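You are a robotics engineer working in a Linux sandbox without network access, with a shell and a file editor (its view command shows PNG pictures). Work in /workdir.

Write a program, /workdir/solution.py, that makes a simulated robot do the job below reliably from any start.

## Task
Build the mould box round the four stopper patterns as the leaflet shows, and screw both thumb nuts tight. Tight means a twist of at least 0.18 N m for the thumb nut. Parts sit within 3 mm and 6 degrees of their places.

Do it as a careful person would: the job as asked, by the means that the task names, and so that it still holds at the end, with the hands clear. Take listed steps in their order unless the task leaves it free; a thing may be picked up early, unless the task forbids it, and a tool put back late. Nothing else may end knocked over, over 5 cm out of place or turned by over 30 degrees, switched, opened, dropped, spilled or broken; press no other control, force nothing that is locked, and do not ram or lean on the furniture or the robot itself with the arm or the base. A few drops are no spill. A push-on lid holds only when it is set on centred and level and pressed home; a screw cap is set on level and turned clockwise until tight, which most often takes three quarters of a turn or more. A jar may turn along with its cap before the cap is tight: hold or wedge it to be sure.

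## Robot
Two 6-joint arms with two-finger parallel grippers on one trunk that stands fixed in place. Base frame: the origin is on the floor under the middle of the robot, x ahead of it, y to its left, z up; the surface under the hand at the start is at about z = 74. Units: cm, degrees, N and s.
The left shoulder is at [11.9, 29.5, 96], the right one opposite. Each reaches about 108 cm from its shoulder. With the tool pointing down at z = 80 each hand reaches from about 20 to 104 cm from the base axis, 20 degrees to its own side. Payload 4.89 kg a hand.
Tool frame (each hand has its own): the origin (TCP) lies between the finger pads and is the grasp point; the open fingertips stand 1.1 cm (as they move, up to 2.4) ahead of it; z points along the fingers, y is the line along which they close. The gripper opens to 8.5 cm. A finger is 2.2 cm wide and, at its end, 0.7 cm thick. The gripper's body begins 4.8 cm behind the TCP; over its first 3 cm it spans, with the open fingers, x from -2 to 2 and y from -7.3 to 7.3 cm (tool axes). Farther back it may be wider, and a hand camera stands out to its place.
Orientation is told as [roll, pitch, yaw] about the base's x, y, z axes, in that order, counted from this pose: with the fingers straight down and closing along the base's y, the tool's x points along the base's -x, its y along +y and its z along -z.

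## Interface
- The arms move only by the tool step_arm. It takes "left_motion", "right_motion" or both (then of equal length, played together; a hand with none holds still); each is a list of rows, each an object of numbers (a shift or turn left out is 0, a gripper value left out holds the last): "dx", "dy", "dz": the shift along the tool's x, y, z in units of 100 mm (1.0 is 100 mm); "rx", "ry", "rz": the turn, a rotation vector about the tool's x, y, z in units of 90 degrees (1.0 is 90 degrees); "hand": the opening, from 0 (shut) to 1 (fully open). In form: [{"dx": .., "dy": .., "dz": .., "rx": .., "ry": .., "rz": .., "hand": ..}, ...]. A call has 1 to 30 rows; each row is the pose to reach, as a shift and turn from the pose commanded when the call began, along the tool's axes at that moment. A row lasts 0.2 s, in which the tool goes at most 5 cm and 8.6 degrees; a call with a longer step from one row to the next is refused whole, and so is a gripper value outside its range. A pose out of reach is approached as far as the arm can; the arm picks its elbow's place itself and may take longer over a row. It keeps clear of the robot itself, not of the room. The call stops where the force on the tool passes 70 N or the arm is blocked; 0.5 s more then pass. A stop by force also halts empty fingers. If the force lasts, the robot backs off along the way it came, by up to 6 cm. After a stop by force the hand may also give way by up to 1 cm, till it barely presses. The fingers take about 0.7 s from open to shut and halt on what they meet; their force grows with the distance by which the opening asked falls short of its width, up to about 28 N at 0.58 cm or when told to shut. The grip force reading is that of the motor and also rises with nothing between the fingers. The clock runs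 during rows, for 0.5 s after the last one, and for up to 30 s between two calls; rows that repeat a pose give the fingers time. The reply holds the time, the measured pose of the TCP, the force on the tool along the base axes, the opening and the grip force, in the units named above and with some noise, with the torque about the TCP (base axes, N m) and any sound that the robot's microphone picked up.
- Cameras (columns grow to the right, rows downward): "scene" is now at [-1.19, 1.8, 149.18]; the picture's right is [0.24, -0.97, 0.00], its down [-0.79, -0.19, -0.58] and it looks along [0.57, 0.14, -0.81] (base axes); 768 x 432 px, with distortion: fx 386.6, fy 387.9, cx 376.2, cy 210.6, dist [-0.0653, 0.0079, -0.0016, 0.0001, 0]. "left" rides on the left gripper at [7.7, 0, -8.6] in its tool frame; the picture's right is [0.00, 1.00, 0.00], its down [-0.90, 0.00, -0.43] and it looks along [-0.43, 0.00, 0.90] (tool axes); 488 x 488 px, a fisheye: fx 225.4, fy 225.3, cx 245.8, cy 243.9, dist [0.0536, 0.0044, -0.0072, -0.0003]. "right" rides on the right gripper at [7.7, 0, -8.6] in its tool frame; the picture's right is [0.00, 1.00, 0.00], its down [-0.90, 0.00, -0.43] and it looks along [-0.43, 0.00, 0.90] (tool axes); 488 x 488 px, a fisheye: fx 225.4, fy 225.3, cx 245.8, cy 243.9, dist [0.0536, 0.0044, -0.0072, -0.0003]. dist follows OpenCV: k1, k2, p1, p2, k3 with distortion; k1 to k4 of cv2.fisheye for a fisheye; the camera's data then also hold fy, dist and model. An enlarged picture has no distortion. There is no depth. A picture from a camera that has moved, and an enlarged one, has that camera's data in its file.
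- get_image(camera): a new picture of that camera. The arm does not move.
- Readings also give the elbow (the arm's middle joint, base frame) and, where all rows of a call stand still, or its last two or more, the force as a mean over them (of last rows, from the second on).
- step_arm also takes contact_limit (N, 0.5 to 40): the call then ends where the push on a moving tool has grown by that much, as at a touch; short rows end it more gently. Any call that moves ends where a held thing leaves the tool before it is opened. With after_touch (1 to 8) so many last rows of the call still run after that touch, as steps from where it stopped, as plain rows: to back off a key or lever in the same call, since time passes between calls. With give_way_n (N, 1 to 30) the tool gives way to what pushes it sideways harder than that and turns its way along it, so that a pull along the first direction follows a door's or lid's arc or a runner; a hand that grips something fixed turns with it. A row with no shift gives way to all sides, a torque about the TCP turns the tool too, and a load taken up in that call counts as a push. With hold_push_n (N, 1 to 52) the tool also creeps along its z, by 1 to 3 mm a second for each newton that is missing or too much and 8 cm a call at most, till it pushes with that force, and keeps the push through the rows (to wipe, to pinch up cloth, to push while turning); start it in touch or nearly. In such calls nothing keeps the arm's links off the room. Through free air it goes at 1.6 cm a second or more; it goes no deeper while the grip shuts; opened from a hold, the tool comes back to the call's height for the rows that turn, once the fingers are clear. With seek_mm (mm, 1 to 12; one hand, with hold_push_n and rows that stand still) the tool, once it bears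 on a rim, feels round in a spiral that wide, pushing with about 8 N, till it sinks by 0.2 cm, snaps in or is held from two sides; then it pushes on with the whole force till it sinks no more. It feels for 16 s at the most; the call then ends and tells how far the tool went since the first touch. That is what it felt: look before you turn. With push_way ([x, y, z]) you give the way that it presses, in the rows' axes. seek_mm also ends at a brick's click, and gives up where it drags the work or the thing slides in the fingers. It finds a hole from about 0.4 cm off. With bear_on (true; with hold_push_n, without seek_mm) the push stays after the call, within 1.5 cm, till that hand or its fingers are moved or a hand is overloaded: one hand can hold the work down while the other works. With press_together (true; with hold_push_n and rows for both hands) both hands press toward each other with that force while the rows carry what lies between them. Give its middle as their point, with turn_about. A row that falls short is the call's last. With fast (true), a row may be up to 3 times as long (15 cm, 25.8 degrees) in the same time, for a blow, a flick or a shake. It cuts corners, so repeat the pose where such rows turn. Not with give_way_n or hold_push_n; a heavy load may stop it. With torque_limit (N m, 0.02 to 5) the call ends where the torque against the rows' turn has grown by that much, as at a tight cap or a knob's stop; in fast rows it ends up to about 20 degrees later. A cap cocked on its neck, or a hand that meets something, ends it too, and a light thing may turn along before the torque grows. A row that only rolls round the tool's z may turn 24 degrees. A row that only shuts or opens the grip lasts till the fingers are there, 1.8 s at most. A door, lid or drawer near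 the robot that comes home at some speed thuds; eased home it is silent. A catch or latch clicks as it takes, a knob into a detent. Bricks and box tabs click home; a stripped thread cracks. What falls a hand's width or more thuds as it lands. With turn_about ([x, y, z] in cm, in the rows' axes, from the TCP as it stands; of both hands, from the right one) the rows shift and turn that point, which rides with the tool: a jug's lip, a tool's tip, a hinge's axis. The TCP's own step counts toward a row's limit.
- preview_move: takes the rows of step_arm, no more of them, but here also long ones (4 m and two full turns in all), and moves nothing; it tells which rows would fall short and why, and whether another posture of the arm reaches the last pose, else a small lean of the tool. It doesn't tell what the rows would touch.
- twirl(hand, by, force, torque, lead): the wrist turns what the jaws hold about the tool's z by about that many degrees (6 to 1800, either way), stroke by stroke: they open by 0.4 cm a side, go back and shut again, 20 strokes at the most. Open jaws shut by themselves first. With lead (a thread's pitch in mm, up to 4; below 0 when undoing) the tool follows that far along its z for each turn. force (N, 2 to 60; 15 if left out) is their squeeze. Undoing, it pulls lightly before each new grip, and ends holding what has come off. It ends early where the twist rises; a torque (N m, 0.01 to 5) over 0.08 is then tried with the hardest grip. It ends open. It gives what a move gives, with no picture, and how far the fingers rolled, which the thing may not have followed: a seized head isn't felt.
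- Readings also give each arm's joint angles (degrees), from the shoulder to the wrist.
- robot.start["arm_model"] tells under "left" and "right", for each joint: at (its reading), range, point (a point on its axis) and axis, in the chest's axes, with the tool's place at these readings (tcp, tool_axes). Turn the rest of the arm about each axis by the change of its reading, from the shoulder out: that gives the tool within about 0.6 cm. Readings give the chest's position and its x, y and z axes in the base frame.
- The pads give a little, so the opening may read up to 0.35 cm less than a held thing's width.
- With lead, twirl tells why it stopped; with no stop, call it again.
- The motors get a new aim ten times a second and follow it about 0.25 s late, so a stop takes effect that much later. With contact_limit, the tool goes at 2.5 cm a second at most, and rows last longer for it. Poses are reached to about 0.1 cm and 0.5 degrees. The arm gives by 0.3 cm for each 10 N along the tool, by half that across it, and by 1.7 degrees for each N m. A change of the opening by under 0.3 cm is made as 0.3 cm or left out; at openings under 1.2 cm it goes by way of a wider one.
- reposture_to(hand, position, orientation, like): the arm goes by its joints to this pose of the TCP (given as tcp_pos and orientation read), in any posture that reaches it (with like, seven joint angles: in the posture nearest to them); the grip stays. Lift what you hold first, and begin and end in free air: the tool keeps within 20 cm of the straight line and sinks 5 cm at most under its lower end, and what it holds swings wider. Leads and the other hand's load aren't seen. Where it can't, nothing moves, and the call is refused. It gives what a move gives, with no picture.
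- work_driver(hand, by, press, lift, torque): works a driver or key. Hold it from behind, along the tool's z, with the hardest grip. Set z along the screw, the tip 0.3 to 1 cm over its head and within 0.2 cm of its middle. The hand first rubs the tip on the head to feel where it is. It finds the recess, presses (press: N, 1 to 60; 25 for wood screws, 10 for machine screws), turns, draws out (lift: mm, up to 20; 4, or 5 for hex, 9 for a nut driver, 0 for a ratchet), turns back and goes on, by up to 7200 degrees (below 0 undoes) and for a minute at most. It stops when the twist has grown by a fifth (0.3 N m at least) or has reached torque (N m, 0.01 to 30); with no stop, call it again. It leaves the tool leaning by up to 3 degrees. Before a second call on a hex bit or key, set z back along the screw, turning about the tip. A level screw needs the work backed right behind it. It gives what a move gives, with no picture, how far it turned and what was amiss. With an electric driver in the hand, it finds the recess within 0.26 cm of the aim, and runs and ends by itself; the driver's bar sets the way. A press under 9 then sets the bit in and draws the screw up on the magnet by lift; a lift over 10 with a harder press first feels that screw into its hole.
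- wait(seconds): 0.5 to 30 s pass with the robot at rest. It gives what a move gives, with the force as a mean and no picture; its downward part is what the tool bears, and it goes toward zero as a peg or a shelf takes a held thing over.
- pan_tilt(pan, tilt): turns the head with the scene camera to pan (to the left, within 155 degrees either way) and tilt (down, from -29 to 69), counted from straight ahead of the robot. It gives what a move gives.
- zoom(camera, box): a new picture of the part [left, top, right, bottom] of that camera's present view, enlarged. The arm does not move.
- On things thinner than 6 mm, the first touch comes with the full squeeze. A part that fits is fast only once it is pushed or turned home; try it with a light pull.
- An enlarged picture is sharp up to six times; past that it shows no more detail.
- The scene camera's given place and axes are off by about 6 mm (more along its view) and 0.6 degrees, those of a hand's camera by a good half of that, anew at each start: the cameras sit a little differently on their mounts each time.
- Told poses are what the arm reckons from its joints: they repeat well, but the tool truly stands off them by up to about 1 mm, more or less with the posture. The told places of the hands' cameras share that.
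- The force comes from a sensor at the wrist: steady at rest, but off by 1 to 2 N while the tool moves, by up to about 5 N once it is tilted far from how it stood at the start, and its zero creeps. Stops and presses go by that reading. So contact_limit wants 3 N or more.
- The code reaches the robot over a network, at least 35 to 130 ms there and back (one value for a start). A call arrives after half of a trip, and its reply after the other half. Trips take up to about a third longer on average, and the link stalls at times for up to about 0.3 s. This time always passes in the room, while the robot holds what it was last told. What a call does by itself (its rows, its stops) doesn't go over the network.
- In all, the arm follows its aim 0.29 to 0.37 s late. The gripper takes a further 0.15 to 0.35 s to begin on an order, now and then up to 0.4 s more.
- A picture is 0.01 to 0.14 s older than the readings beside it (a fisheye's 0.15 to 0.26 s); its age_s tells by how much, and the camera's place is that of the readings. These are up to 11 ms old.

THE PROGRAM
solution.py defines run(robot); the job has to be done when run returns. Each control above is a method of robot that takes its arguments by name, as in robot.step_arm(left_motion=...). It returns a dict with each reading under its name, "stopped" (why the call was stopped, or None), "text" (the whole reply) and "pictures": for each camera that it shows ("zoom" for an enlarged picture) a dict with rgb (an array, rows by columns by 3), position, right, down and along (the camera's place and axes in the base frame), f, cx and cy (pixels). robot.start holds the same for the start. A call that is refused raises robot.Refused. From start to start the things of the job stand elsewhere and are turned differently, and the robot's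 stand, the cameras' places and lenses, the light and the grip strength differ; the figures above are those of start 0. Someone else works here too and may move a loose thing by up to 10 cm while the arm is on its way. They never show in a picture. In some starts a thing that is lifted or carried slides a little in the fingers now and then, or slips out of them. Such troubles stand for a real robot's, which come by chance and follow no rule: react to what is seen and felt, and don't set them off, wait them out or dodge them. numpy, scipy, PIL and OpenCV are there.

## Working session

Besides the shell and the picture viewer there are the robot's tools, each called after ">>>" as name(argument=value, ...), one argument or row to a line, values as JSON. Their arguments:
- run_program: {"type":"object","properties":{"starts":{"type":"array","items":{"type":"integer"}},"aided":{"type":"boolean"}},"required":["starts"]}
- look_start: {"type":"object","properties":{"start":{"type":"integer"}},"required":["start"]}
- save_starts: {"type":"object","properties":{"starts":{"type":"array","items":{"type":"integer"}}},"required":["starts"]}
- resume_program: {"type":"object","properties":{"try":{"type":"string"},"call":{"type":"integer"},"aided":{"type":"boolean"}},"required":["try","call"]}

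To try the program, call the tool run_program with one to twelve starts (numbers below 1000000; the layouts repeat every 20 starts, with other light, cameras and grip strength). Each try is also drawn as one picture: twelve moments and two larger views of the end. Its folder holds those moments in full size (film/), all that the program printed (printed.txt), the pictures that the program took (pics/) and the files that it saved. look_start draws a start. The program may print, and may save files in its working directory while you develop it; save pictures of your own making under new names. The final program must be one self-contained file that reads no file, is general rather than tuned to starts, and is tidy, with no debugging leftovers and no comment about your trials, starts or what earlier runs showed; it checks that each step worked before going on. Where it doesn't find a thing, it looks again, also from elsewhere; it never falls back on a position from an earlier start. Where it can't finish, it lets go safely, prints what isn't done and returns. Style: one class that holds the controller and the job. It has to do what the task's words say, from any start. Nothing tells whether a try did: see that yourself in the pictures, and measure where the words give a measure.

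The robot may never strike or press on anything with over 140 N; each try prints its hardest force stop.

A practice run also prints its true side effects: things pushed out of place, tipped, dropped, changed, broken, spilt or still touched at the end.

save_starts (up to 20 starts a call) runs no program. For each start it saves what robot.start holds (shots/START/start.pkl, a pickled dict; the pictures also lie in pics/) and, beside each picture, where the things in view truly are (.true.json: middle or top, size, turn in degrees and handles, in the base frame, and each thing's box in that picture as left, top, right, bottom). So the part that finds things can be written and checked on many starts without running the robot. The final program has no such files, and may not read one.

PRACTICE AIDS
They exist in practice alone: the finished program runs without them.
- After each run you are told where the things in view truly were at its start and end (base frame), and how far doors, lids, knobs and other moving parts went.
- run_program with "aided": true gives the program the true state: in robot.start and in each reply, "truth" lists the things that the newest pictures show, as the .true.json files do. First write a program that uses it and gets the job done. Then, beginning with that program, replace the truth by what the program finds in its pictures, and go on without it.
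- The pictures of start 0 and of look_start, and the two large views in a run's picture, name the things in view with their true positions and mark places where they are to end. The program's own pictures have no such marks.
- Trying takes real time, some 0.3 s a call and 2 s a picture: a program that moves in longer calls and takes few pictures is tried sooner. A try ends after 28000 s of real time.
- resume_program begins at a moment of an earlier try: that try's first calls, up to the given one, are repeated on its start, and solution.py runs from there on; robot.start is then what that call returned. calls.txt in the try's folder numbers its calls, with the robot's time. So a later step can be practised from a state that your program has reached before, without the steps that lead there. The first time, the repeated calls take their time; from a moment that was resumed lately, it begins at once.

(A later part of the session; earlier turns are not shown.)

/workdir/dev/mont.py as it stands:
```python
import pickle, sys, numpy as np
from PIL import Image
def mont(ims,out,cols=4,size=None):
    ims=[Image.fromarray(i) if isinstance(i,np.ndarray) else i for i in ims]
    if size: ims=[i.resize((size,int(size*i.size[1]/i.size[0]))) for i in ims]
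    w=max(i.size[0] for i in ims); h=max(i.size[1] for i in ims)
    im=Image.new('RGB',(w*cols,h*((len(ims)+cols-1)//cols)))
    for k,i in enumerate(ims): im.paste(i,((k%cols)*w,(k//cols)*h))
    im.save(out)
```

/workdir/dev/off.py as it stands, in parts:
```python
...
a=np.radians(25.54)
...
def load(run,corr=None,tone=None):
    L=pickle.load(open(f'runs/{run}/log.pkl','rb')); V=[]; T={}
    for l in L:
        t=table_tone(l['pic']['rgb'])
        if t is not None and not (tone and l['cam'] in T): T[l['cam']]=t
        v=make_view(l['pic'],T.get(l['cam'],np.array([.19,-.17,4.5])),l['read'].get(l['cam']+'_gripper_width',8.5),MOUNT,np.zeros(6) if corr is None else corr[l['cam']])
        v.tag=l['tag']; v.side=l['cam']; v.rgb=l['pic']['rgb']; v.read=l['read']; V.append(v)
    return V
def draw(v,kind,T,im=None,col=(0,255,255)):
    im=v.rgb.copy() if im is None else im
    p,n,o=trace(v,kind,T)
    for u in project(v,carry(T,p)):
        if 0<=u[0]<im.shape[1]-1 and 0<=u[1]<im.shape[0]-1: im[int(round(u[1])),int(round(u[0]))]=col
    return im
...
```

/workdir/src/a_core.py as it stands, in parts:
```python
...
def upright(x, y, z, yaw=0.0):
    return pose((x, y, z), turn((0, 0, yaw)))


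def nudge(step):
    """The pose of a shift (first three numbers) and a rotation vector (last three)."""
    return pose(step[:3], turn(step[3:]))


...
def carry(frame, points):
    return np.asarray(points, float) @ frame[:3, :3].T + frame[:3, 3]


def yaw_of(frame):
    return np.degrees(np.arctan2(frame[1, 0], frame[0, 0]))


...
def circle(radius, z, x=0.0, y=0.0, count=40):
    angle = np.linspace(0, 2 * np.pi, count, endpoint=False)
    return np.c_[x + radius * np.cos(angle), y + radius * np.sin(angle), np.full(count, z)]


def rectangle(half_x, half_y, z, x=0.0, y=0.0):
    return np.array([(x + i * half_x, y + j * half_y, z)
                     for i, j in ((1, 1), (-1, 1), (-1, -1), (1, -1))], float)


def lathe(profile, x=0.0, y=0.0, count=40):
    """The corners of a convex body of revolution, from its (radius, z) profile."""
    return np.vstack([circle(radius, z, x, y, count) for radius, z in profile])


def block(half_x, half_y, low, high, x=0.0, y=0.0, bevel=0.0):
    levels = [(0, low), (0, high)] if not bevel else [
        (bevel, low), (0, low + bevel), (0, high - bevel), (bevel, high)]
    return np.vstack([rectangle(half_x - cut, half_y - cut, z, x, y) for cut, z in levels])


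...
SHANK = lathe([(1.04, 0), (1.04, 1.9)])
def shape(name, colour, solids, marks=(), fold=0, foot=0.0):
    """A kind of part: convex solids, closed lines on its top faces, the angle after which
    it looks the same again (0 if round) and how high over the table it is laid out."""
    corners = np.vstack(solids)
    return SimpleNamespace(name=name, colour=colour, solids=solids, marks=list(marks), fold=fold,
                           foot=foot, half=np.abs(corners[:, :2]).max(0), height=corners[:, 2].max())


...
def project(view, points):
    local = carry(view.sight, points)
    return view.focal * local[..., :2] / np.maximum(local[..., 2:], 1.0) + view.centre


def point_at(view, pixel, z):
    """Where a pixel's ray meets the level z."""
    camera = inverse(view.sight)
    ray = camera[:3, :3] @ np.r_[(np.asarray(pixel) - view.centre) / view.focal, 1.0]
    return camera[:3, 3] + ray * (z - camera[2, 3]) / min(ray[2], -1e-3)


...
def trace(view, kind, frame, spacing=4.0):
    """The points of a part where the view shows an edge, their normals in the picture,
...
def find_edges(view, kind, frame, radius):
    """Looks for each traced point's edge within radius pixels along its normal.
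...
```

View /workdir/start0/pics/000_scene.png

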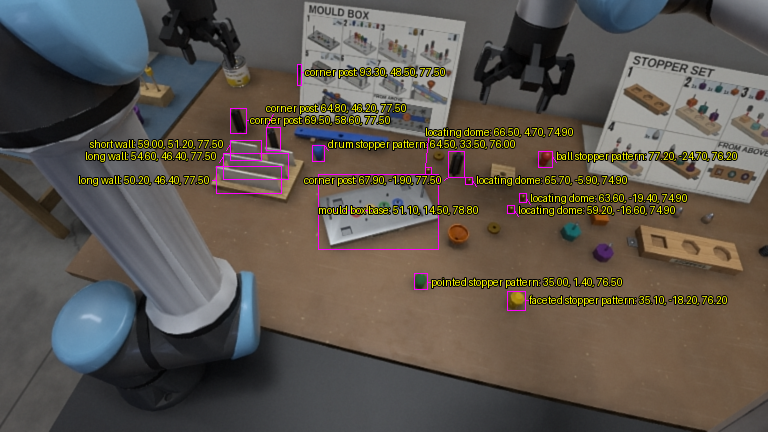

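```bash
cd /workdir && cat dev/e5.py dev/cal0.py && ls runs runs/007_start21 view && python -c "
import json
d=json.load(open('shots/1/pics/000_scene.true.json'))
print(json.dumps(d)[:2500])
"
```

```text
def run(robot):
    b=B(robot)
    t=[t for t in robot.start['truth'] if t['name']=='mould box base'][0]
    base=np.array([t['centre'][0],t['centre'][1],75.75])
    for h,s in(('left',1),('right',-1)):
        p,_=b.pose(h); b.move(h,[p[0],p[1],110]); b.move(h,[42,62*s,110],down(0))
    for h,s,ys in(('left',1,(54,34,14)),('right',-1,(-42,-23,-4))):
        for i,y in enumerate(ys):
            for x in (44,61,78)[::1 if i%2==0 else -1]:
                b.move(h,[x,y,108],down(0))
                r=robot.zoom(camera=h,box=[121,58,371,308]); b.keep(r,h,'zoom','survey')
        for yaw in (-135,-45,45,135):
            yaw-=s*25
            R=down(yaw); p=base+R[:,0]*3+[0,0,27]
            b.move(h,p,down(yaw*0.5+0.5*getattr(b,'y',0)));b.move(h,p,R); b.y=yaw
            b.zoom_at(h,base,90,'cal')
        b.move(h,[50,20*s,110],down(yaw/2)); b.move(h,[42,62*s,110],down(0)); b.y=0
    b.save()
import pickle, numpy as np, cv2, sys
from scipy.spatial.transform import Rotation as Rot
from scipy.optimize import least_squares
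from scipy.ndimage import map_coordinates, gaussian_filter
sys.path.insert(0,'dev')
from mont import mont
def cam(pic,d):
    M=np.array([pic['right'],pic['down'],pic['along']]); u,_,vt=np.linalg.svd(M); M=u@vt
    c=pic['position']+M.T@d[:3]
    return c,Rot.from_rotvec(d[3:6],degrees=True).as_matrix()@M
def proj(pic,d,P,off=0):
    c,M=cam(pic,d); q=(P-c)@M.T
    return np.stack([pic['f']*q[...,0]/q[...,2]+pic['cx']+off,pic['f']*q[...,1]/q[...,2]+pic['cy']+off],-1)
names=['pitch','rr','L','W','px','py','ph','top']
G0=np.array([3.4,1.3,12.8,6.8,8.5,4.2,1.15,75.6])
def model(g):
    pitch,rr,L,W,px,py,ph,top=g
    P=[];T=[];K=[]
    a=np.linspace(0,2*np.pi,36,endpoint=False)
    for i in range(4):
        P.append(np.c_[(i-1.5)*pitch+rr*np.cos(a),rr*np.sin(a)]);T.append(np.c_[-np.sin(a),np.cos(a)]);K+=[0]*36
    def rect(cx,cy,hx,hy,n,k):
        s=np.linspace(-.85,.85,n)
        for (ax,ay,tx,ty) in [(0,-1,1,0),(1,0,0,1),(0,1,-1,0),(-1,0,0,-1)]:
            P.append(np.c_[cx+hx*(ax+s*tx),cy+hy*(ay+s*ty)]);T.append(np.tile([tx,ty],(n,1)));K.extend([k]*n)
    rect(0,0,L,W,24,1)
    for sx in(-1,1):
        for sy in(-1,1): rect(sx*px,sy*py,ph,ph,5,2)
    P=np.vstack(P);T=np.vstack(T).astype(float)
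    return np.c_[P,np.full(len(P),top)],np.c_[T,np.zeros(len(T))],np.array(K)
def world(P,b):
    return P@Rot.from_euler('z',b[2],degrees=True).as_matrix().T+[b[0],b[1],0]
def search(img,uv,n,r):
    s=np.arange(-r,r+.01,.25)
    X=uv[:,None,:]+s[None,:,None]*n[:,None,:]
    v=np.stack([map_coordinates(img[...,k],[X[...,1],X[...,0]],order=3,mode='nearest') for k in range(img.shape[2])],-1)
    g=np.linalg.norm(np.gradient(v,axis=1),axis=-1)*4
    i=np.clip(g.argmax(1),1,len(s)-2); a=np.arange(len(uv))
    y0,y1,y2=g[a,i-1],g[a,i],g[a,i+1]
    t=s[i]+.25*np.clip(.5*(y0-y2)/(y0-2*y1+y2-1e-9),-1,1)
    ok=(uv>r+2).all(1)&(uv<485-r).all(1)&(y1>4)&(np.abs(t)<r-.3)
    return uv+t[:,None]*n,ok
if __name__=='__main__':
    V=[(0,l['pic']) for l in pickle.load(open('runs/003_start0/log.pkl','rb'))]+[(1,l['pic']) for l in pickle.load(open('runs/004_start0/log.pkl','rb')) if l['tag']=='base']
    imgs=[gaussian_filter(p['rgb'].astype(float),(.7,.7,0)) for _,p in V]
    x=np.r_[np.zeros(12),51.1,14.5,-59,G0,0]
    for it,r in enumerate([14,10,7,4,3,2,2]):
        P,T,K=model(x[15:23]); obs=[]
        for (h,p),im in zip(V,imgs):
            d=x[6*h:6*h+6]
            uv=proj(p,d,world(P,x[12:15]),x[23]); t=proj(p,d,world(P+.01*T,x[12:15]),x[23])-uv; t/=np.linalg.norm(t,axis=1)[:,None]
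            n=np.c_[t[:,1],-t[:,0]]
            q,ok=search(im,uv,n,r*max(1,p['f']/700))
            if it<3: ok&=K<2
            obs.append((q,n,ok))
        def res(x,parts=False):
            P,T,K=model(x[15:23]); Pw=world(P,x[12:15]); out=[]
            for (h,p),(q,n,ok) in zip(V,obs):
                out.append((((proj(p,x[6*h:6*h+6],Pw,x[23])-q)*n).sum(1))[ok])
            if parts: return out
            return np.concatenate(out+[(x[15:23]-G0)*.5,x[23:]*.1])
        s=least_squares(res,x,loss='cauchy',f_scale=max(.4,r/5)); x=s.x
    np.set_printoptions(precision=3,suppress=True)
    print(x[:6],x[6:12],x[12:15],dict(zip(names,x[15:23].round(3))),x[23])
    print([round(float(np.median(np.abs(o))),2) for o in res(x,True)])
    # per view base pose
    P,T,K=model(x[15:23])
    for (h,p),(q,n,ok) in zip(V,obs):
        f=lambda b:(((proj(p,x[6*h:6*h+6],world(P,b[:3]),x[23])-q)*n).sum(1))[ok]
        s=least_squares(f,x[12:15],loss='cauchy',f_scale=.4); print(h,p['f'],s.x-x[12:15],np.median(np.abs(s.fun)).round(2))
    np.save('dev/cal0.npy',x)
runs:
002_start0
003_start0
004_start0
005_start0
006_start0
007_start20
007_start21
007_start25
007_start29
007_start30
007_start32
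007_start35
007_start36

runs/007_start21:
calls.txt
film
film.png
log.pkl
log.txt
pics
printed.txt
solution.py

view:
a.png
b.png
c.png
scenes0.png
scenes1.png
scenes2.png
scenes3.png
scenes4.png
{"time_s": 0.0, "things": [{"name": "mould box base", "centre": [72.5, 7.9, 78.8], "size": [25.6, 13.6, 9.7], "yaw": -99.0, "tilt": 0, "foot_top_z": [74.0, 83.7], "box": [324, 182, 413, 233]}, {"name": "ball stopper pattern", "centre": [63.8, -17.0, 76.2], "size": [2.8, 2.6, 4.5], "yaw": -6.0, "tilt": 0, "foot_top_z": [74.0, 78.5], "box": [447, 225, 457, 238]}, {"name": "faceted stopper pattern", "centre": [76.6, -14.1, 76.2], "size": [2.8, 2.8, 4.5], "yaw": -30.0, "tilt": 0, "foot_top_z": [74.0, 78.5], "box": [436, 194, 445, 208]}, {"name": "pointed stopper pattern", "centre": [93.9, -19.4, 76.5], "size": [2.7, 2.6, 5.0], "yaw": -101.0, "tilt": 0, "foot_top_z": [74.0, 79.0], "box": [448, 160, 456, 173]}, {"name": "drum stopper pattern", "centre": [67.3, -9.7, 76.0], "size": [2.7, 2.6, 4.0], "yaw": 86.0, "tilt": 0, "foot_top_z": [74.0, 77.9], "box": [422, 214, 432, 228]}, {"name": "locating dome", "centre": [87.7, -11.6, 74.9], "size": [1.4, 1.4, 1.8], "yaw": 137.0, "tilt": 0, "foot_top_z": [74.0, 75.8]}, {"name": "locating dome", "centre": [69.9, -30.7, 74.9], "size": [1.4, 1.4, 1.8], "yaw": -149.0, "tilt": 0, "foot_top_z": [74.0, 75.8], "box": [491, 219, 497, 225]}, {"name": "locating dome", "centre": [55.3, -0.1, 74.9], "size": [1.4, 1.4, 1.8], "yaw": -90.0, "tilt": 0, "foot_top_z": [74.0, 75.8], "box": [390, 251, 396, 258]}, {"name": "locating dome", "centre": [68.5, -22.3, 74.9], "size": [1.4, 1.4, 1.8], "yaw": -168.0, "tilt": 0, "foot_top_z": [74.0, 75.8]}, {"name": "corner post", "centre": [89.9, 28.1, 77.5], "size": [2.0, 2.0, 7.0], "yaw": -91.0, "tilt": 0, "foot_top_z":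 [74.0, 80.9], "box": [312, 155, 321, 174]}, {"name": "corner post", "centre": [86.6, 23.0, 77.5], "size": [2.0, 2.0, 7.0], "yaw": -56.0, "tilt": 0, "foot_top_z": [74.0, 80.9], "box": [325, 161, 334, 181]}, {"name": "corner post", "centre": [57.3, 16.3, 77.5], "size": [2.0, 2.0, 7.0], "yaw": 52.0, "tilt": 0, "foot_top_z": [74.0, 80.9], "box": [329, 227, 341, 250]}, {"name": "corner post", "centre": [86.8, 40.9, 77.5], "size": [2.0, 2.0, 7.0], "yaw": 166.0, "tilt": 0, "foot_top_z": [74.0, 80.9], "box": [274, 159, 286, 178]}, {"name": "long wall", "centre": [64.7, 33.6, 77.5], "size": [15.9, 0.4, 6.0], "yaw": -65.0, "tilt": 0, "foot_top_z": [74.5, 80.5], "box": [254, 202, 309, 227]}, {"name": "long wall", "centre": [68.7, 35.5, 77.5], "size": [15.9, 0.4, 6.0], "yaw": -65.0, "tilt": 0, "foot_top_z": [74.5, 80.5], "box": [252, 193, 306, 215]}, {"name": "short wall", "centre": [70.7, 41.
```

```bash
cd /workdir && cat > dev/t.py <<'E'
from off import *
for run in ('003_start0','004_start0','006_start0'):
    L=pickle.load(open(f'runs/{run}/log.pkl','rb'))
    print(run,[(i,l['cam'][0],l['tag'],int(l['pic']['f'])) for i,l in enumerate(L)])
E
python dev/t.py; cat dev/rect.py; cat dev/e3.py
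```

```text
003_start0 [(0, 'r', 'base', 431), (1, 'r', 'base_c', 965), (2, 'r', 'base', 431), (3, 'r', 'base_c', 965), (4, 'r', 'base', 431), (5, 'r', 'base_c', 965), (6, 'r', 'base', 431), (7, 'r', 'base_c', 965), (8, 'r', 'base', 431), (9, 'r', 'base_c', 965), (10, 'r', 'base', 431), (11, 'r', 'base_c', 965), (12, 'r', 'base', 431), (13, 'r', 'base_c', 965), (14, 'r', 'base', 430), (15, 'r', 'base_c', 965), (16, 'r', 'base', 432), (17, 'r', 'base_c', 965)]
004_start0 [(0, 'r', 'facet', 1349), (1, 'r', 'facet', 1349), (2, 'r', 'facet', 1349), (3, 'r', 'point', 1349), (4, 'r', 'point', 1349), (5, 'r', 'point', 1349), (6, 'r', 'ball', 1349), (7, 'r', 'ball', 1349), (8, 'r', 'ball', 1349), (9, 'r', 'dome', 1349), (10, 'r', 'dome', 1349), (11, 'r', 'dome', 1349), (12, 'r', 'post', 1349), (13, 'r', 'post', 1349), (14, 'r', 'post', 1349), (15, 'r', 'nut', 1349), (16, 'r', 'nut', 1349), (17, 'r', 'nut', 1349), (18, 'r', 'funnel', 1349), (19, 'r', 'funnel', 1349), (20, 'r', 'funnel', 1349), (21, 'r', 'block', 1349), (22, 'r', 'block', 1349), (23, 'l', 'drum', 1349), (24, 'l', 'drum', 1349), (25, 'l', 'drum', 1349), (26, 'l', 'bar', 488), (27, 'l', 'bar', 488), (28, 'l', 'rack', 555), (29, 'l', 'rack', 555), (30, 'l', 'rack', 555), (31, 'l', 'base', 458), (32, 'l', 'base', 458), (33, 'l', 'base', 458), (34, 'l', 'base', 458), (35, 'l', 'base', 458), (36, 'l', 'stud', 1068)]
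006_start0 [(0, 'r', 'finger', 434), (1, 'r', 'finger', 434), (2, 'r', 'finger', 434), (3, 'r', 'finger', 434), (4, 'r', 'finger', 434), (5, 'r', 'finger', 434), (6, 'l', 'side', 594), (7, 'l', 'back3', 594), (8, 'l', 'front3', 594), (9, 'l', 'back1', 1051), (10, 'l', 'back5.5', 1051), (11, 'l', 'side5.5', 1051), (12, 'r', 'facet pre', 845), (13, 'r', 'facet held', 852), (14, 'l', 'facet side', 1306), (15, 'l', 'facet under', 1304), (16, 'r', 'point pre', 845), (17, 'r', 'point held', 852), (18, 'l', 'point side', 1306), (19, 'l', 'point under', 1304), (20, 'r', 'ball pre', 846), (21, 'r', 'ball held', 851), (22, 'l', 'ball side', 1306), (23, 'l', 'ball under', 1304), (24, 'r', 'dome pre', 845), (25, 'r', 'dome held', 852), (26, 'l', 'dome side', 1306), (27, 'l', 'dome under', 1304), (28, 'r', 'nut pre', 846), (29, 'r', 'nut held', 852), (30, 'l', 'nut side', 1306), (31, 'l', 'nut under', 1304), (32, 'r', 'post pre', 846), (33, 'r', 'post held', 852), (34, 'l', 'post side', 1306), (35, 'l', 'post under', 1304), (36, 'r', 'funnel pre', 847), (37, 'r', 'funnel held', 852), (38, 'l', 'funnel side', 1306), (39, 'l', 'funnel under', 1304)]
import sys; sys.path.insert(0,'dev')
from cal0 import *
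from lib0 import rpy
X=np.load('dev/cal0.npy'); D={'right':X[:6],'left':X[6:12]}
def rect(l,O,ex,ey,xr,yr,sc=100,grid=1,gamma=.6):
    xs=np.arange(xr[0],xr[1],1/sc); ys=np.arange(yr[1],yr[0],-1/sc)
    P=O+xs[None,:,None]*ex+ys[:,None,None]*ey
    uv=proj(l['pic'],D[l['cam']],P,-.5).astype(np.float32)
    im=cv2.remap(l['pic']['rgb'],uv[...,0],uv[...,1],cv2.INTER_CUBIC)
    im=(255*(im/255.)**gamma).astype(np.uint8)
    for x in np.arange(np.ceil(xr[0]),xr[1],grid):
        u=int(round((x-xr[0])*sc)); im[::4,u]=(255,255,255); cv2.putText(im,'%g'%x,(u+2,12),0,.4,(255,255,0))
    for y in np.arange(np.ceil(yr[0]),yr[1],grid):
        v=min(len(ys)-1,int(round((yr[1]-y)*sc))); im[v,::4]=(255,255,255); cv2.putText(im,'%g'%y,(2,v-2),0,.4,(255,255,0))
    return im
if __name__=='__main__':
    L=pickle.load(open('runs/006_start0/log.pkl','rb'))
    def tool(l): return np.array(l['read']['right_tcp_pos']),rpy(*l['read']['right_orientation'])
    out=[]
    for i,ax in((6,0),(7,1),(10,1),(11,0)):
        p,R=tool(L[i]); out.append(rect(L[i],p,R[:,ax],-R[:,2],(-11,11) if i<8 else (-8,8),(-3,24) if i<8 else (-3,14),sc=22 if i<8 else 30,grid=2 if i<8 else 1,gamma=.45))
    mont(out,'view/a.png')
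    out=[]
    for i,z in((14,78.2),(18,78.2),(22,78.4),(26,76.8),(30,76.5),(38,80.3)):
        p,R=tool(L[i]); out.append(rect(L[i],p-[0,0,z-74]+(R[:,1]*2.2 if i==38 else 0),R[:,1],-R[:,2],(-2.8,2.8),(-.5,5.5),sc=100,grid=.5))
    mont(out,'view/b.png',cols=3)
def run(robot):
    b=B(robot); h='right'
    def show(tag):
        r=b.last; z=robot.get_image(camera=h)['pictures'][h] if tag.endswith('*') else None
        print(tag,r['time'],r[h+'_tcp_pos'],r[h+'_orientation'],r[h+'_ft_force'],r.get(h+'_mean force'),'' if z is None else (z['position'],z['along']))
    def rows(*rs,**kw):
        b.last=robot.step_arm(right_motion=list(rs),**kw)
    show('start')
    rows(dict(dz=.4),dict(dz=.8),dict(dz=1.2),dict(dz=1.6),dict(dz=2.0)); show('down20*')
    for i in range(3): b.last=robot.wait(seconds=1); show('wait*')
    for i in range(4): rows(dict()); show('zero')
    for i in range(4): rows(dict(dx=.002)); show('x+.02')
    for i in range(4): rows(dict(dy=.005)); show('y+.05')
    for i in range(4): rows(dict(dz=.05)); show('z+.5')
    for i in range(4): rows(*[dict(dz=-.01*k) for k in range(1,6)]); show('z-.5 slow')
    for i in range(4): rows(*[dict(dz=.01*k) for k in range(1,6)],contact_limit=5); show('z+.5 lim')
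    for i in range(4): rows(dict(rz=.002)); show('rz.18')
    for i in range(3): rows(*[dict()]*8); show('zero8')
    for i in range(2):
        rows(dict(dx=.3),dict(dx=.6)); show('x6'); rows(dict(dx=-.3),dict(dx=-.6)); show('x-6')
    for w in (.5,.3,.15,0,0.3,1): rows(dict(hand=w)); print(w,b.last[h+'_gripper_width'],b.last[h+'_gripper_force'],b.last['time']); robot.get_image(camera=h)
```

```bash
cd /workdir && cat > dev/t.py <<'E'
from off import *
X=np.load('dev/cal0.npy')
C={'right':np.r_[X[:3],-X[3:6]],'left':np.r_[X[6:9],-X[9:12]]}
V=load('004_start0',C)
mont([v.rgb for v in V[21:31]]+[V[36].rgb,V[31].rgb],'view/a.png',cols=4)
print(X)
E
python dev/t.py
```

```text
[  0.142  -0.177   0.346   0.204   0.268  -0.037  -0.165   0.122   0.259   0.055   0.06    0.084  51.093  14.504 -59.402   3.391   1.338  12.714   6.746   8.466   4.183   1.148  75.749  -0.506]
```

View /workdir/view/a.png

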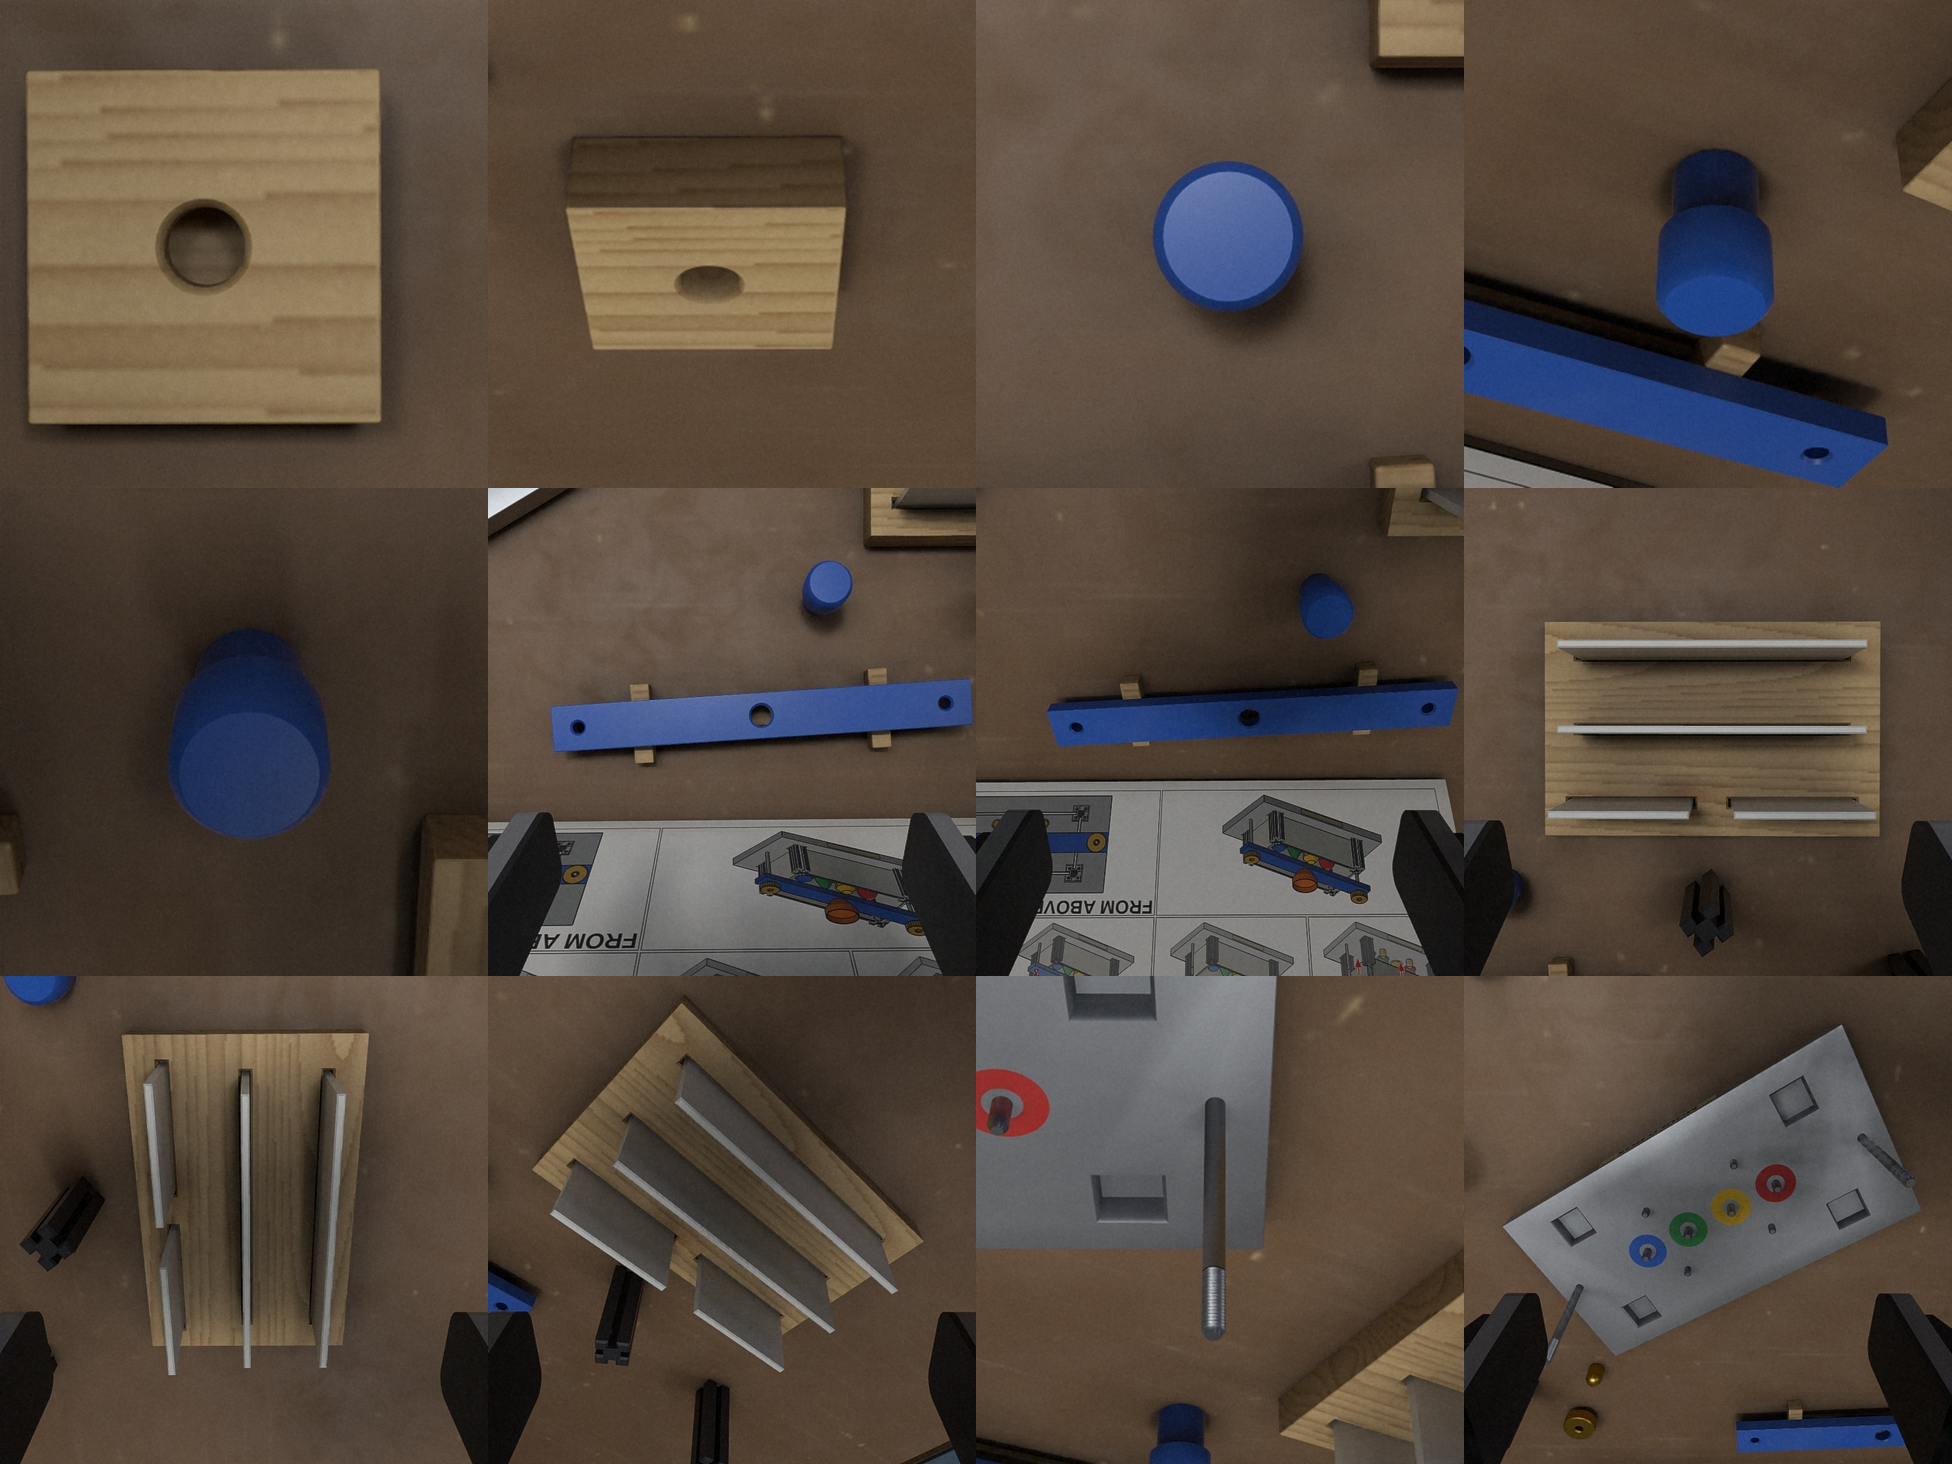

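```bash
cd /workdir && cat > dev/dims.py <<'E'
from off import *
X=np.load('dev/cal0.npy')
C={'right':np.r_[X[:3],-X[3:6]],'left':np.r_[X[6:9],-X[9:12]]}
def fitdims(views,make,g0,T,free=(0,1,5),radii=(10,7,5,3,3,2),prior=.3):
    """fit pose + dims; correspondences by nearest model point in same solid order"""
    g=np.array(g0,float); x=np.zeros(6)
    for r in radii:
        kind=make(g); cur=T@nudge(x); obs=[]
        for v in views:
            p,n,e,w=find_edges(v,kind,cur,r*max(1,v.focal/800))
            # jacobian of traced points wrt dims by finite differences via nearest point along normal
            J=[]
            base=project(v,carry(cur,p))
            for k in range(len(g)):
                g2=g.copy(); g2[k]+=.02
                p2,n2,o2=trace(v,make(g2),cur,spacing=.25); u2=project(v,carry(cur,p2))
                from scipy.spatial import cKDTree
                d,i=cKDTree(np.c_[u2,n2*3]).query(np.c_[base,n*3])
                J.append(((u2[i]-base)*n).sum(1)/.02*(d<4))
            for k in free:
                x2=x.copy(); x2[k]+=.01
                J.append(((project(v,carry(T@nudge(x2),p))-base)*n).sum(1)/.01)
            obs.append((np.array(J).T,((e-base)*n).sum(1),w))
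        A=np.vstack([o[0] for o in obs]); b=np.concatenate([o[1] for o in obs]); w=np.concatenate([o[2] for o in obs])
        s=least_squares(lambda d:np.r_[(A@d-b)*w,(g+d[:len(g)]-g0)/prior*.5],np.zeros(A.shape[1]),loss='cauchy',f_scale=max(.4,r/5))
        g+=s.x[:len(g)]; x[list(free)]+=s.x[len(g):]
    print('med res',np.median(np.abs((A@s.x-b)[w>0])).round(2),'g',g,'x',x)
    return make(g),T@nudge(x)
if __name__=='__main__':
    V=load('004_start0',C); out=[]
    # drum
    mk=lambda g:shape('d','blue',[SHANK,lathe([(1.04,g[0]),(g[1],g[2]),(g[1],g[3]),(g[4],g[5])])],marks=[circle(g[4],g[5])])
    k,T=fitdims(V[23:26],mk,[1.9,1.3,2.15,3.7,1.12,3.95],upright(64.5,33.5,74),free=(0,1)); out+=[draw(v,k,T) for v in V[23:26]]
    # bar
    p=point_at(V[26],(273,227),76); a=point_at(V[26],(90,239),76); b=point_at(V[26],(458,215),76); print(p,a,b,np.linalg.norm(a-b))
    yaw=np.degrees(np.arctan2(*(a-b)[1::-1]))
    mk=lambda g:shape('b','blue',[block(g[0],g[1],g[2],g[3])],marks=[circle(g[4],g[3],i*g[6]) for i in(-1,1)]+[circle(g[5],g[3])])
    k,T=fitdims([V[i] for i in(26,27,24,31,32,33,34,35)],mk,[12.7,1.3,1.0,2.0,.45,.75,11.2],upright(p[0],p[1],74,yaw)); out+=[draw(v,k,T) for v in (V[26],V[27],V[24])]
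    print(T[:3,3],yaw_of(T))
    mk=lambda g:shape('w','white',[block(g[0],g[1],.5,g[2])],marks=[rectangle(g[0],g[1],g[2])])
    k,T=fitdims(V[28:31],mk,[7.93,.2,6.5],upright(50.2,46.4,74,-90),free=(0,1,3,5)); out+=[draw(v,k,T) for v in V[28:31]]
    k,T=fitdims(V[28:31],mk,[3.65,.2,6.5],upright(59,51.2,74,-90),free=(0,1,3,5)); [draw(v,k,T,im) for v,im in zip(V[28:31],out[-3:])]
    mk=lambda g:shape('w','white',[block(g[0],g[0],0,g[1])],marks=[circle(g[2],g[1])])
    p=point_at(V[21],(204,247),76.5); print(p)
    k,T=fitdims(V[21:23],mk,[3,2.5,.8],upright(p[0],p[1],74,0),radii=(30,20,10,5,3,3)); out+=[draw(v,k,T) for v in V[21:23]]
    mont(out,'view/a.png')
E
python dev/dims.py; python - <<'E'
import json
for t in json.load(open('/workdir/shots/0/pics/000_scene.true.json'))['things']: print(t['name'],t['centre'],t['size'],t['yaw'])
E
```

```text
med res 0.21 g [1.9   1.342 2.013 3.651 1.148 3.904] x [-0.03   0.003  0.     0.     0.     0.   ]
[72.01 29.72 76.  ] [72.748 18.569 76.   ] [71.273 40.976 76.   ] 22.456070714924138
med res 0.16 g [12.773  1.398  1.133  2.05   0.357  0.624 11.142] x [-0.009  0.001  0.     0.     0.     0.049]
[72.01  29.729 74.   ] -86.18514113180655
med res 0.23 g [7.913 0.194 6.362] x [ 0.016 -0.059  0.    -0.806  0.     0.445]
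med res 0.26 g [3.675 0.197 6.352] x [-0.132  0.17   0.     1.887  0.     0.357]
[ 68.971 -13.958  76.5  ]
med res 0.35 g [2.977 1.899 0.684] x [ 0.006 -0.028  0.     0.     0.    -0.   ]
mould box base [51.1, 14.5, 78.8] [25.6, 13.6, 9.7] -59.0
ball stopper pattern [77.2, -24.7, 76.2] [2.8, 2.6, 4.5] 127.0
faceted stopper pattern [35.1, -18.2, 76.2] [2.8, 2.8, 4.5] -7.0
pointed stopper pattern [35.0, 1.4, 76.5] [2.7, 2.6, 5.0] 45.0
drum stopper pattern [64.5, 33.5, 76.0] [2.7, 2.6, 4.0] -28.0
locating dome [59.2, -16.6, 74.9] [1.4, 1.4, 1.8] -88.0
locating dome [66.5, 4.7, 74.9] [1.4, 1.4, 1.8] 164.0
locating dome [65.7, -5.9, 74.9] [1.4, 1.4, 1.8] 92.0
locating dome [63.6, -19.4, 74.9] [1.4, 1.4, 1.8] -20.0
corner post [69.5, 58.6, 77.5] [2.0, 2.0, 7.0] 11.0
corner post [93.3, 48.5, 77.5] [2.0, 2.0, 7.0] 37.0
corner post [67.9, -1.9, 77.5] [2.0, 2.0, 7.0] -134.0
corner post [64.8, 46.2, 77.5] [2.0, 2.0, 7.0] 126.0
long wall [50.2, 46.4, 77.5] [15.9, 0.4, 6.0] -90.0
long wall [54.6, 46.4, 77.5] [15.9, 0.4, 6.0] -90.0
short wall [59.0, 51.2, 77.5] [7.3, 0.4, 6.0] -90.0
```

View /workdir/view/a.png

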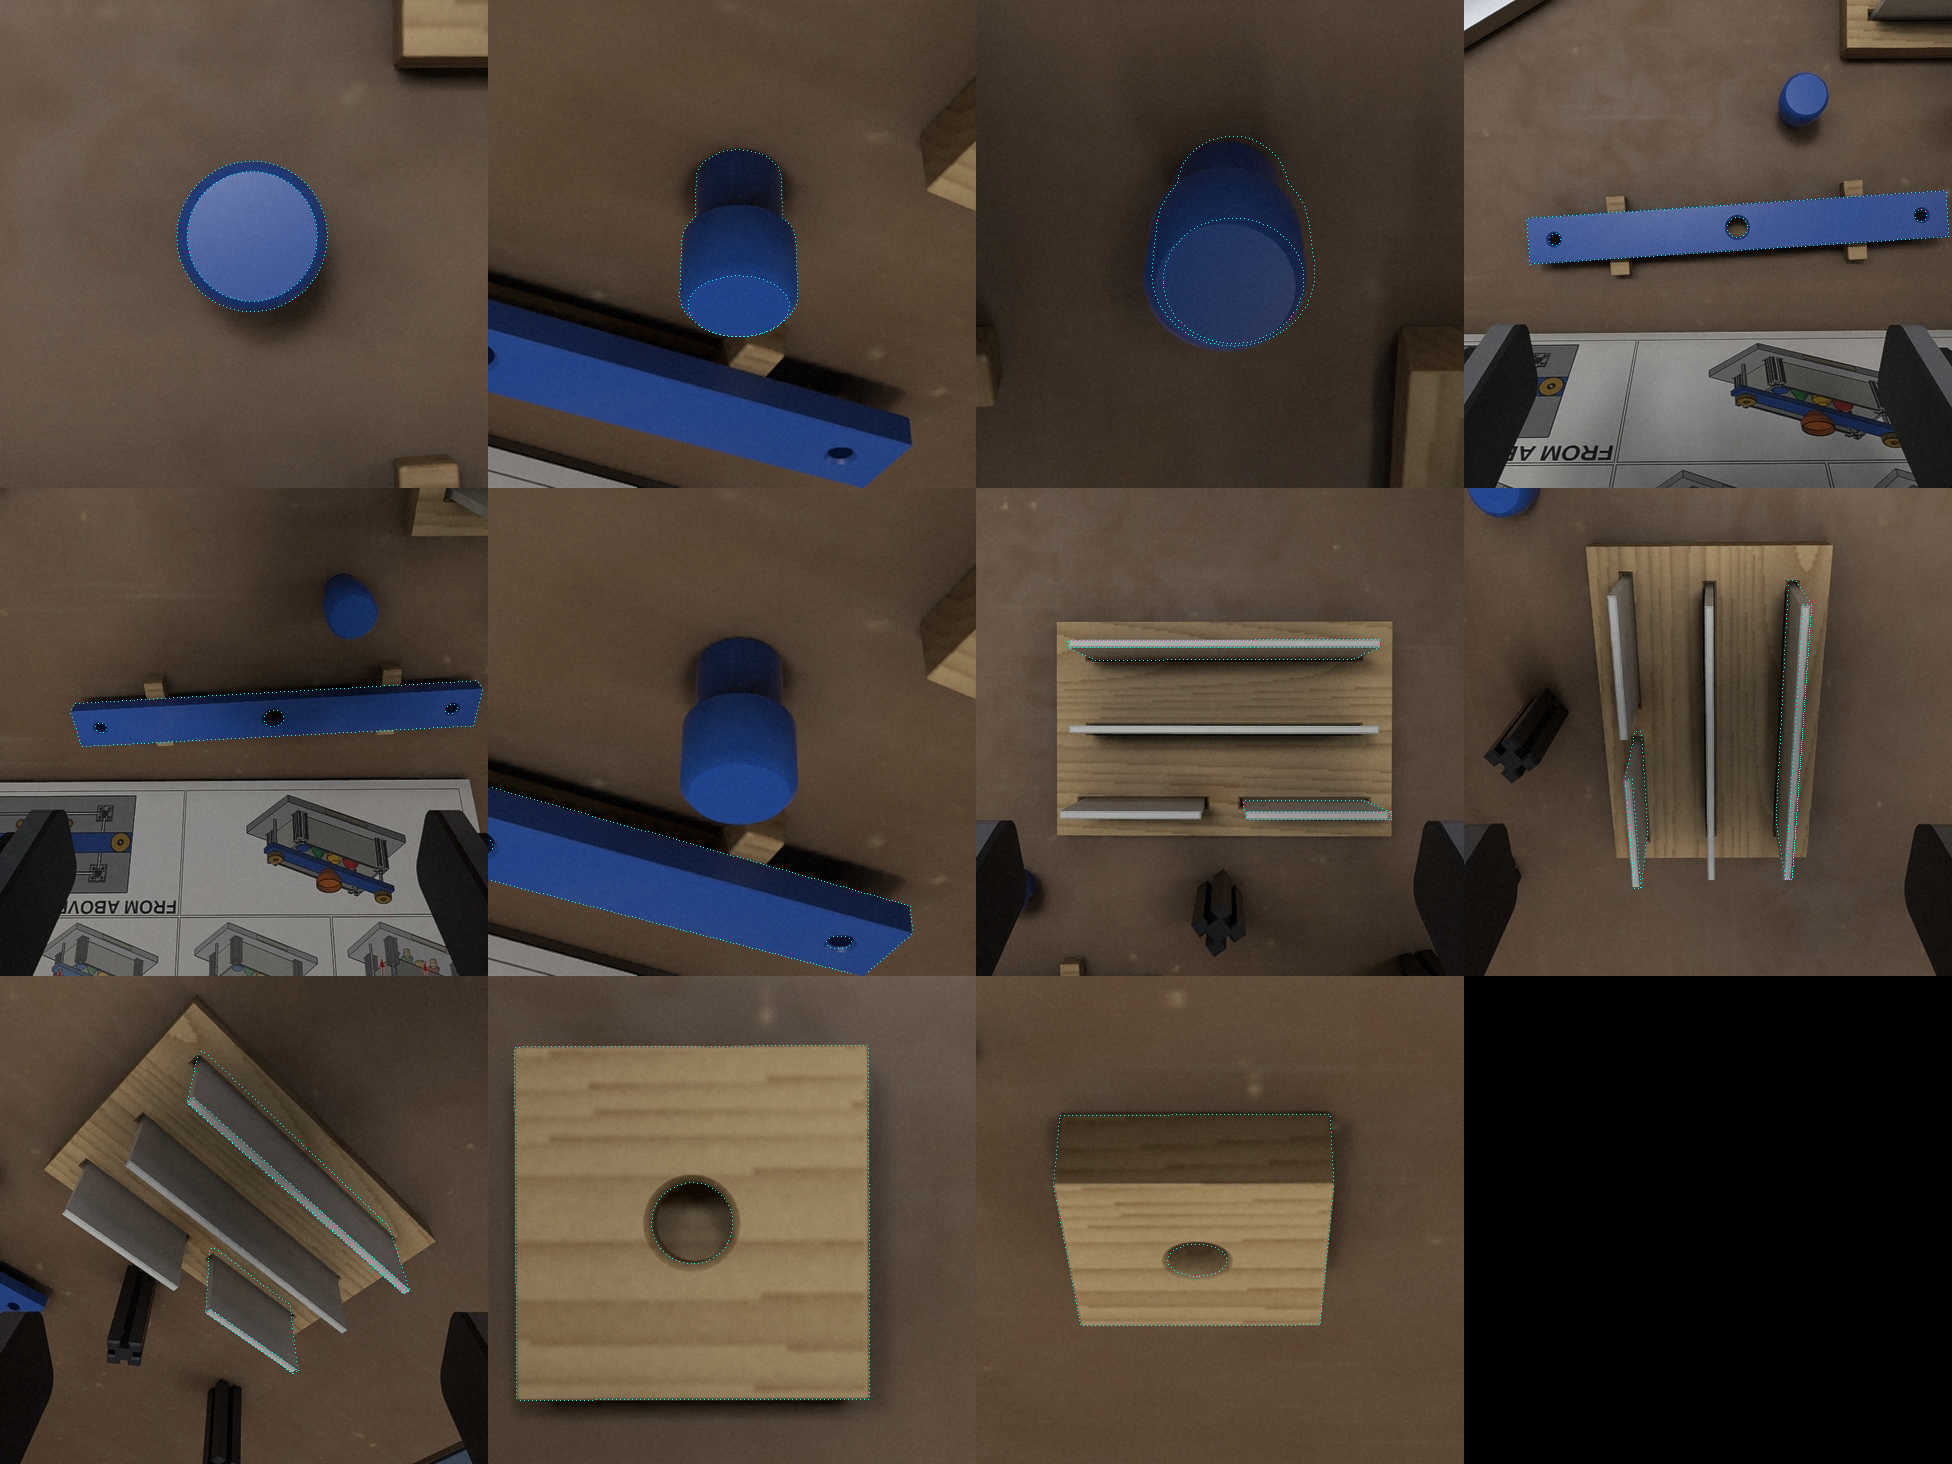

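>>> save_starts(
  starts=[100,1201,55502,999983,424244,7005],
)

```text
shots/100: start.pkl, pics/000_scene.true.json, pics/000_right.true.json, pics/000_left.true.json
shots/1201: start.pkl, pics/000_scene.true.json, pics/000_right.true.json, pics/000_left.true.json
shots/55502: start.pkl, pics/000_scene.true.json, pics/000_right.true.json, pics/000_left.true.json
shots/999983: start.pkl, pics/000_scene.true.json, pics/000_right.true.json, pics/000_left.true.json
shots/424244: start.pkl, pics/000_scene.true.json, pics/000_right.true.json, pics/000_left.true.json
shots/7005: start.pkl, pics/000_scene.true.json, pics/000_right.true.json, pics/000_left.true.json
```

```bash
cd /workdir && python - <<'E'
import json,glob,pickle,os
for s in sorted(os.listdir('shots'),key=int):
    T=json.load(open(f'shots/{s}/pics/000_scene.true.json'))['things']
    st=pickle.load(open(f'shots/{s}/start.pkl','rb'))
    b=[t for t in T if t['name']=='mould box base']
    print(s,int(s)%20,b[0]['centre'] if b else None,b[0]['yaw'] if b else None,b[0]['foot_top_z'] if b else None,b[0]['size'] if b else None,st['left_tcp_pos'],st['right_tcp_pos'],st['chest position'])
E
```

```text
0 0 [51.1, 14.5, 78.8] -59.0 [74.0, 83.7] [25.6, 13.6, 9.7] [59.59, 52.32, 103.42] [55.47, -7.76, 107.75] [-0.0, -0.01, 96.0]
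1 1 [72.5, 7.9, 78.8] -99.0 [74.0, 83.7] [25.6, 13.6, 9.7] [68.76, 31.89, 106.66] [70.23, -27.88, 103.06] [0.01, -0.0, 96.02]
2 2 [58.6, 4.9, 78.8] -9.0 [74.0, 83.7] [25.6, 13.6, 9.7] [53.17, 17.76, 107.86] [63.69, -32.62, 108.52] [-0.01, -0.02, 96.01]
3 3 [59.6, 10.8, 78.8] -90.0 [74.0, 83.7] [25.6, 13.6, 9.7] [51.41, 37.55, 111.29] [54.92, -11.25, 102.63] [-0.01, 0.0, 96.0]
4 4 [67.0, 14.5, 78.8] -90.0 [74.0, 83.7] [25.6, 13.6, 9.7] [63.16, 38.78, 109.97] [55.55, -7.49, 105.21] [0.01, -0.01, 96.0]
5 5 [60.5, 3.6, 78.8] 154.0 [74.0, 83.7] [25.6, 13.6, 9.7] [57.03, 19.84, 104.94] [49.36, -26.51, 105.28] [-0.0, 0.0, 96.0]
6 6 [55.0, 17.5, 78.8] -156.0 [74.0, 83.7] [25.6, 13.6, 9.7] [50.18, 35.74, 110.25] [53.37, -17.18, 110.42] [-0.01, 0.0, 95.98]
7 7 [52.3, 5.5, 78.8] 89.0 [74.0, 83.7] [25.6, 13.6, 9.7] [55.14, 27.2, 103.4] [56.54, -21.09, 101.59] [0.0, -0.01, 96.02]
8 8 [54.1, -5.4, 78.8] -157.0 [74.0, 83.7] [25.6, 13.6, 9.7] [63.99, 26.36, 110.42] [50.07, -25.18, 109.5] [-0.0, -0.01, 96.02]
9 9 [56.0, 17.3, 78.8] 4.0 [74.0, 83.7] [25.6, 13.6, 9.7] [51.22, 31.8, 101.32] [55.56, -7.45, 107.52] [-0.0, -0.01, 96.01]
10 10 [71.1, 1.2, 78.8] -87.0 [74.0, 83.7] [25.6, 13.6, 9.7] [67.56, 23.38, 103.96] [56.92, -32.27, 109.75] [0.01, -0.01, 96.0]
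11 11 [68.9, 11.0, 78.8] -97.0 [74.0, 83.7] [25.6, 13.6, 9.7] [51.99, 21.07, 110.85] [54.57, -12.88, 110.9] [-0.0, -0.0, 95.99]
12 12 [47.9, 7.9, 78.8] -8.0 [74.0, 83.7] [25.6, 13.6, 9.7] [66.92, 22.33, 104.71] [62.93, -35.34, 111.77] [-0.0, 0.0, 96.0]
13 13 [70.2, 4.9, 78.8] -89.0 [74.0, 83.7] [25.6, 13.6, 9.7] [58.9, 28.45, 102.48] [52.08, -20.66, 105.91] [0.0, 0.01, 96.03]
14 14 [57.6, 3.8, 78.8] -92.0 [74.0, 83.7] [25.6, 13.6, 9.7] [66.77, 26.84, 105.57] [50.71, -23.95, 110.14] [0.03, 0.02, 96.0]
15 15 [49.6, 12.5, 78.8] -83.0 [74.0, 83.7] [25.6, 13.6, 9.7] [64.99, 37.93, 104.0] [54.86, -11.6, 106.45] [-0.03, -0.02, 95.99]
16 16 [64.5, 7.0, 78.8] -175.0 [74.0, 83.7] [25.6, 13.6, 9.7] [55.83, 23.9, 108.69] [52.05, -20.85, 103.62] [0.01, 0.01, 96.01]
17 17 [67.0, 19.5, 78.8] -90.0 [74.0, 83.7] [25.6, 13.6, 9.7] [57.54, 37.66, 101.75] [56.03, -3.02, 107.29] [0.01, -0.01, 96.0]
18 18 [62.1, 0.3, 78.8] 81.0 [74.0, 83.7] [25.6, 13.6, 9.7] [67.55, 29.31, 107.16] [60.08, -25.54, 112.05] [-0.01, -0.01, 96.0]
19 19 [62.8, 14.3, 78.8] 78.0 [74.0, 83.7] [25.6, 13.6, 9.7] [49.07, 33.83, 106.64] [58.15, -16.66, 103.66] [-0.01, -0.01, 96.0]
100 0 [51.1, 14.5, 78.8] -59.0 [74.0, 83.7] [25.6, 13.6, 9.7] [52.19, 53.25, 110.52] [47.33, -1.29, 110.27] [0.0, 0.01, 96.0]
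1201 1 [72.5, 7.9, 78.8] -99.0 [74.0, 83.7] [25.6, 13.6, 9.7] [58.17, 21.99, 105.84] [62.33, -26.36, 103.69] [0.01, -0.01, 96.0]
7005 5 [60.5, 3.6, 78.8] 154.0 [74.0, 83.7] [25.6, 13.6, 9.7] [54.73, 12.07, 106.52] [63.31, -43.37, 105.73] [-0.01, -0.01, 96.0]
55502 2 [58.6, 4.9, 78.8] -9.0 [74.0, 83.7] [25.6, 13.6, 9.7] [52.37, 19.97, 105.36] [59.3, -37.41, 104.7] [-0.01, -0.01, 95.99]
424244 4 [67.0, 14.5, 78.8] -90.0 [74.0, 83.7] [25.6, 13.6, 9.7] [58.59, 35.92, 108.69] [61.84, -19.48, 107.36] [-0.02, -0.0, 96.01]
999983 3 [59.6, 10.8, 78.8] -90.0 [74.0, 83.7] [25.6, 13.6, 9.7] [54.69, 43.29, 110.64] [55.34, -8.96, 105.87] [0.01, 0.01, 95.99]
```

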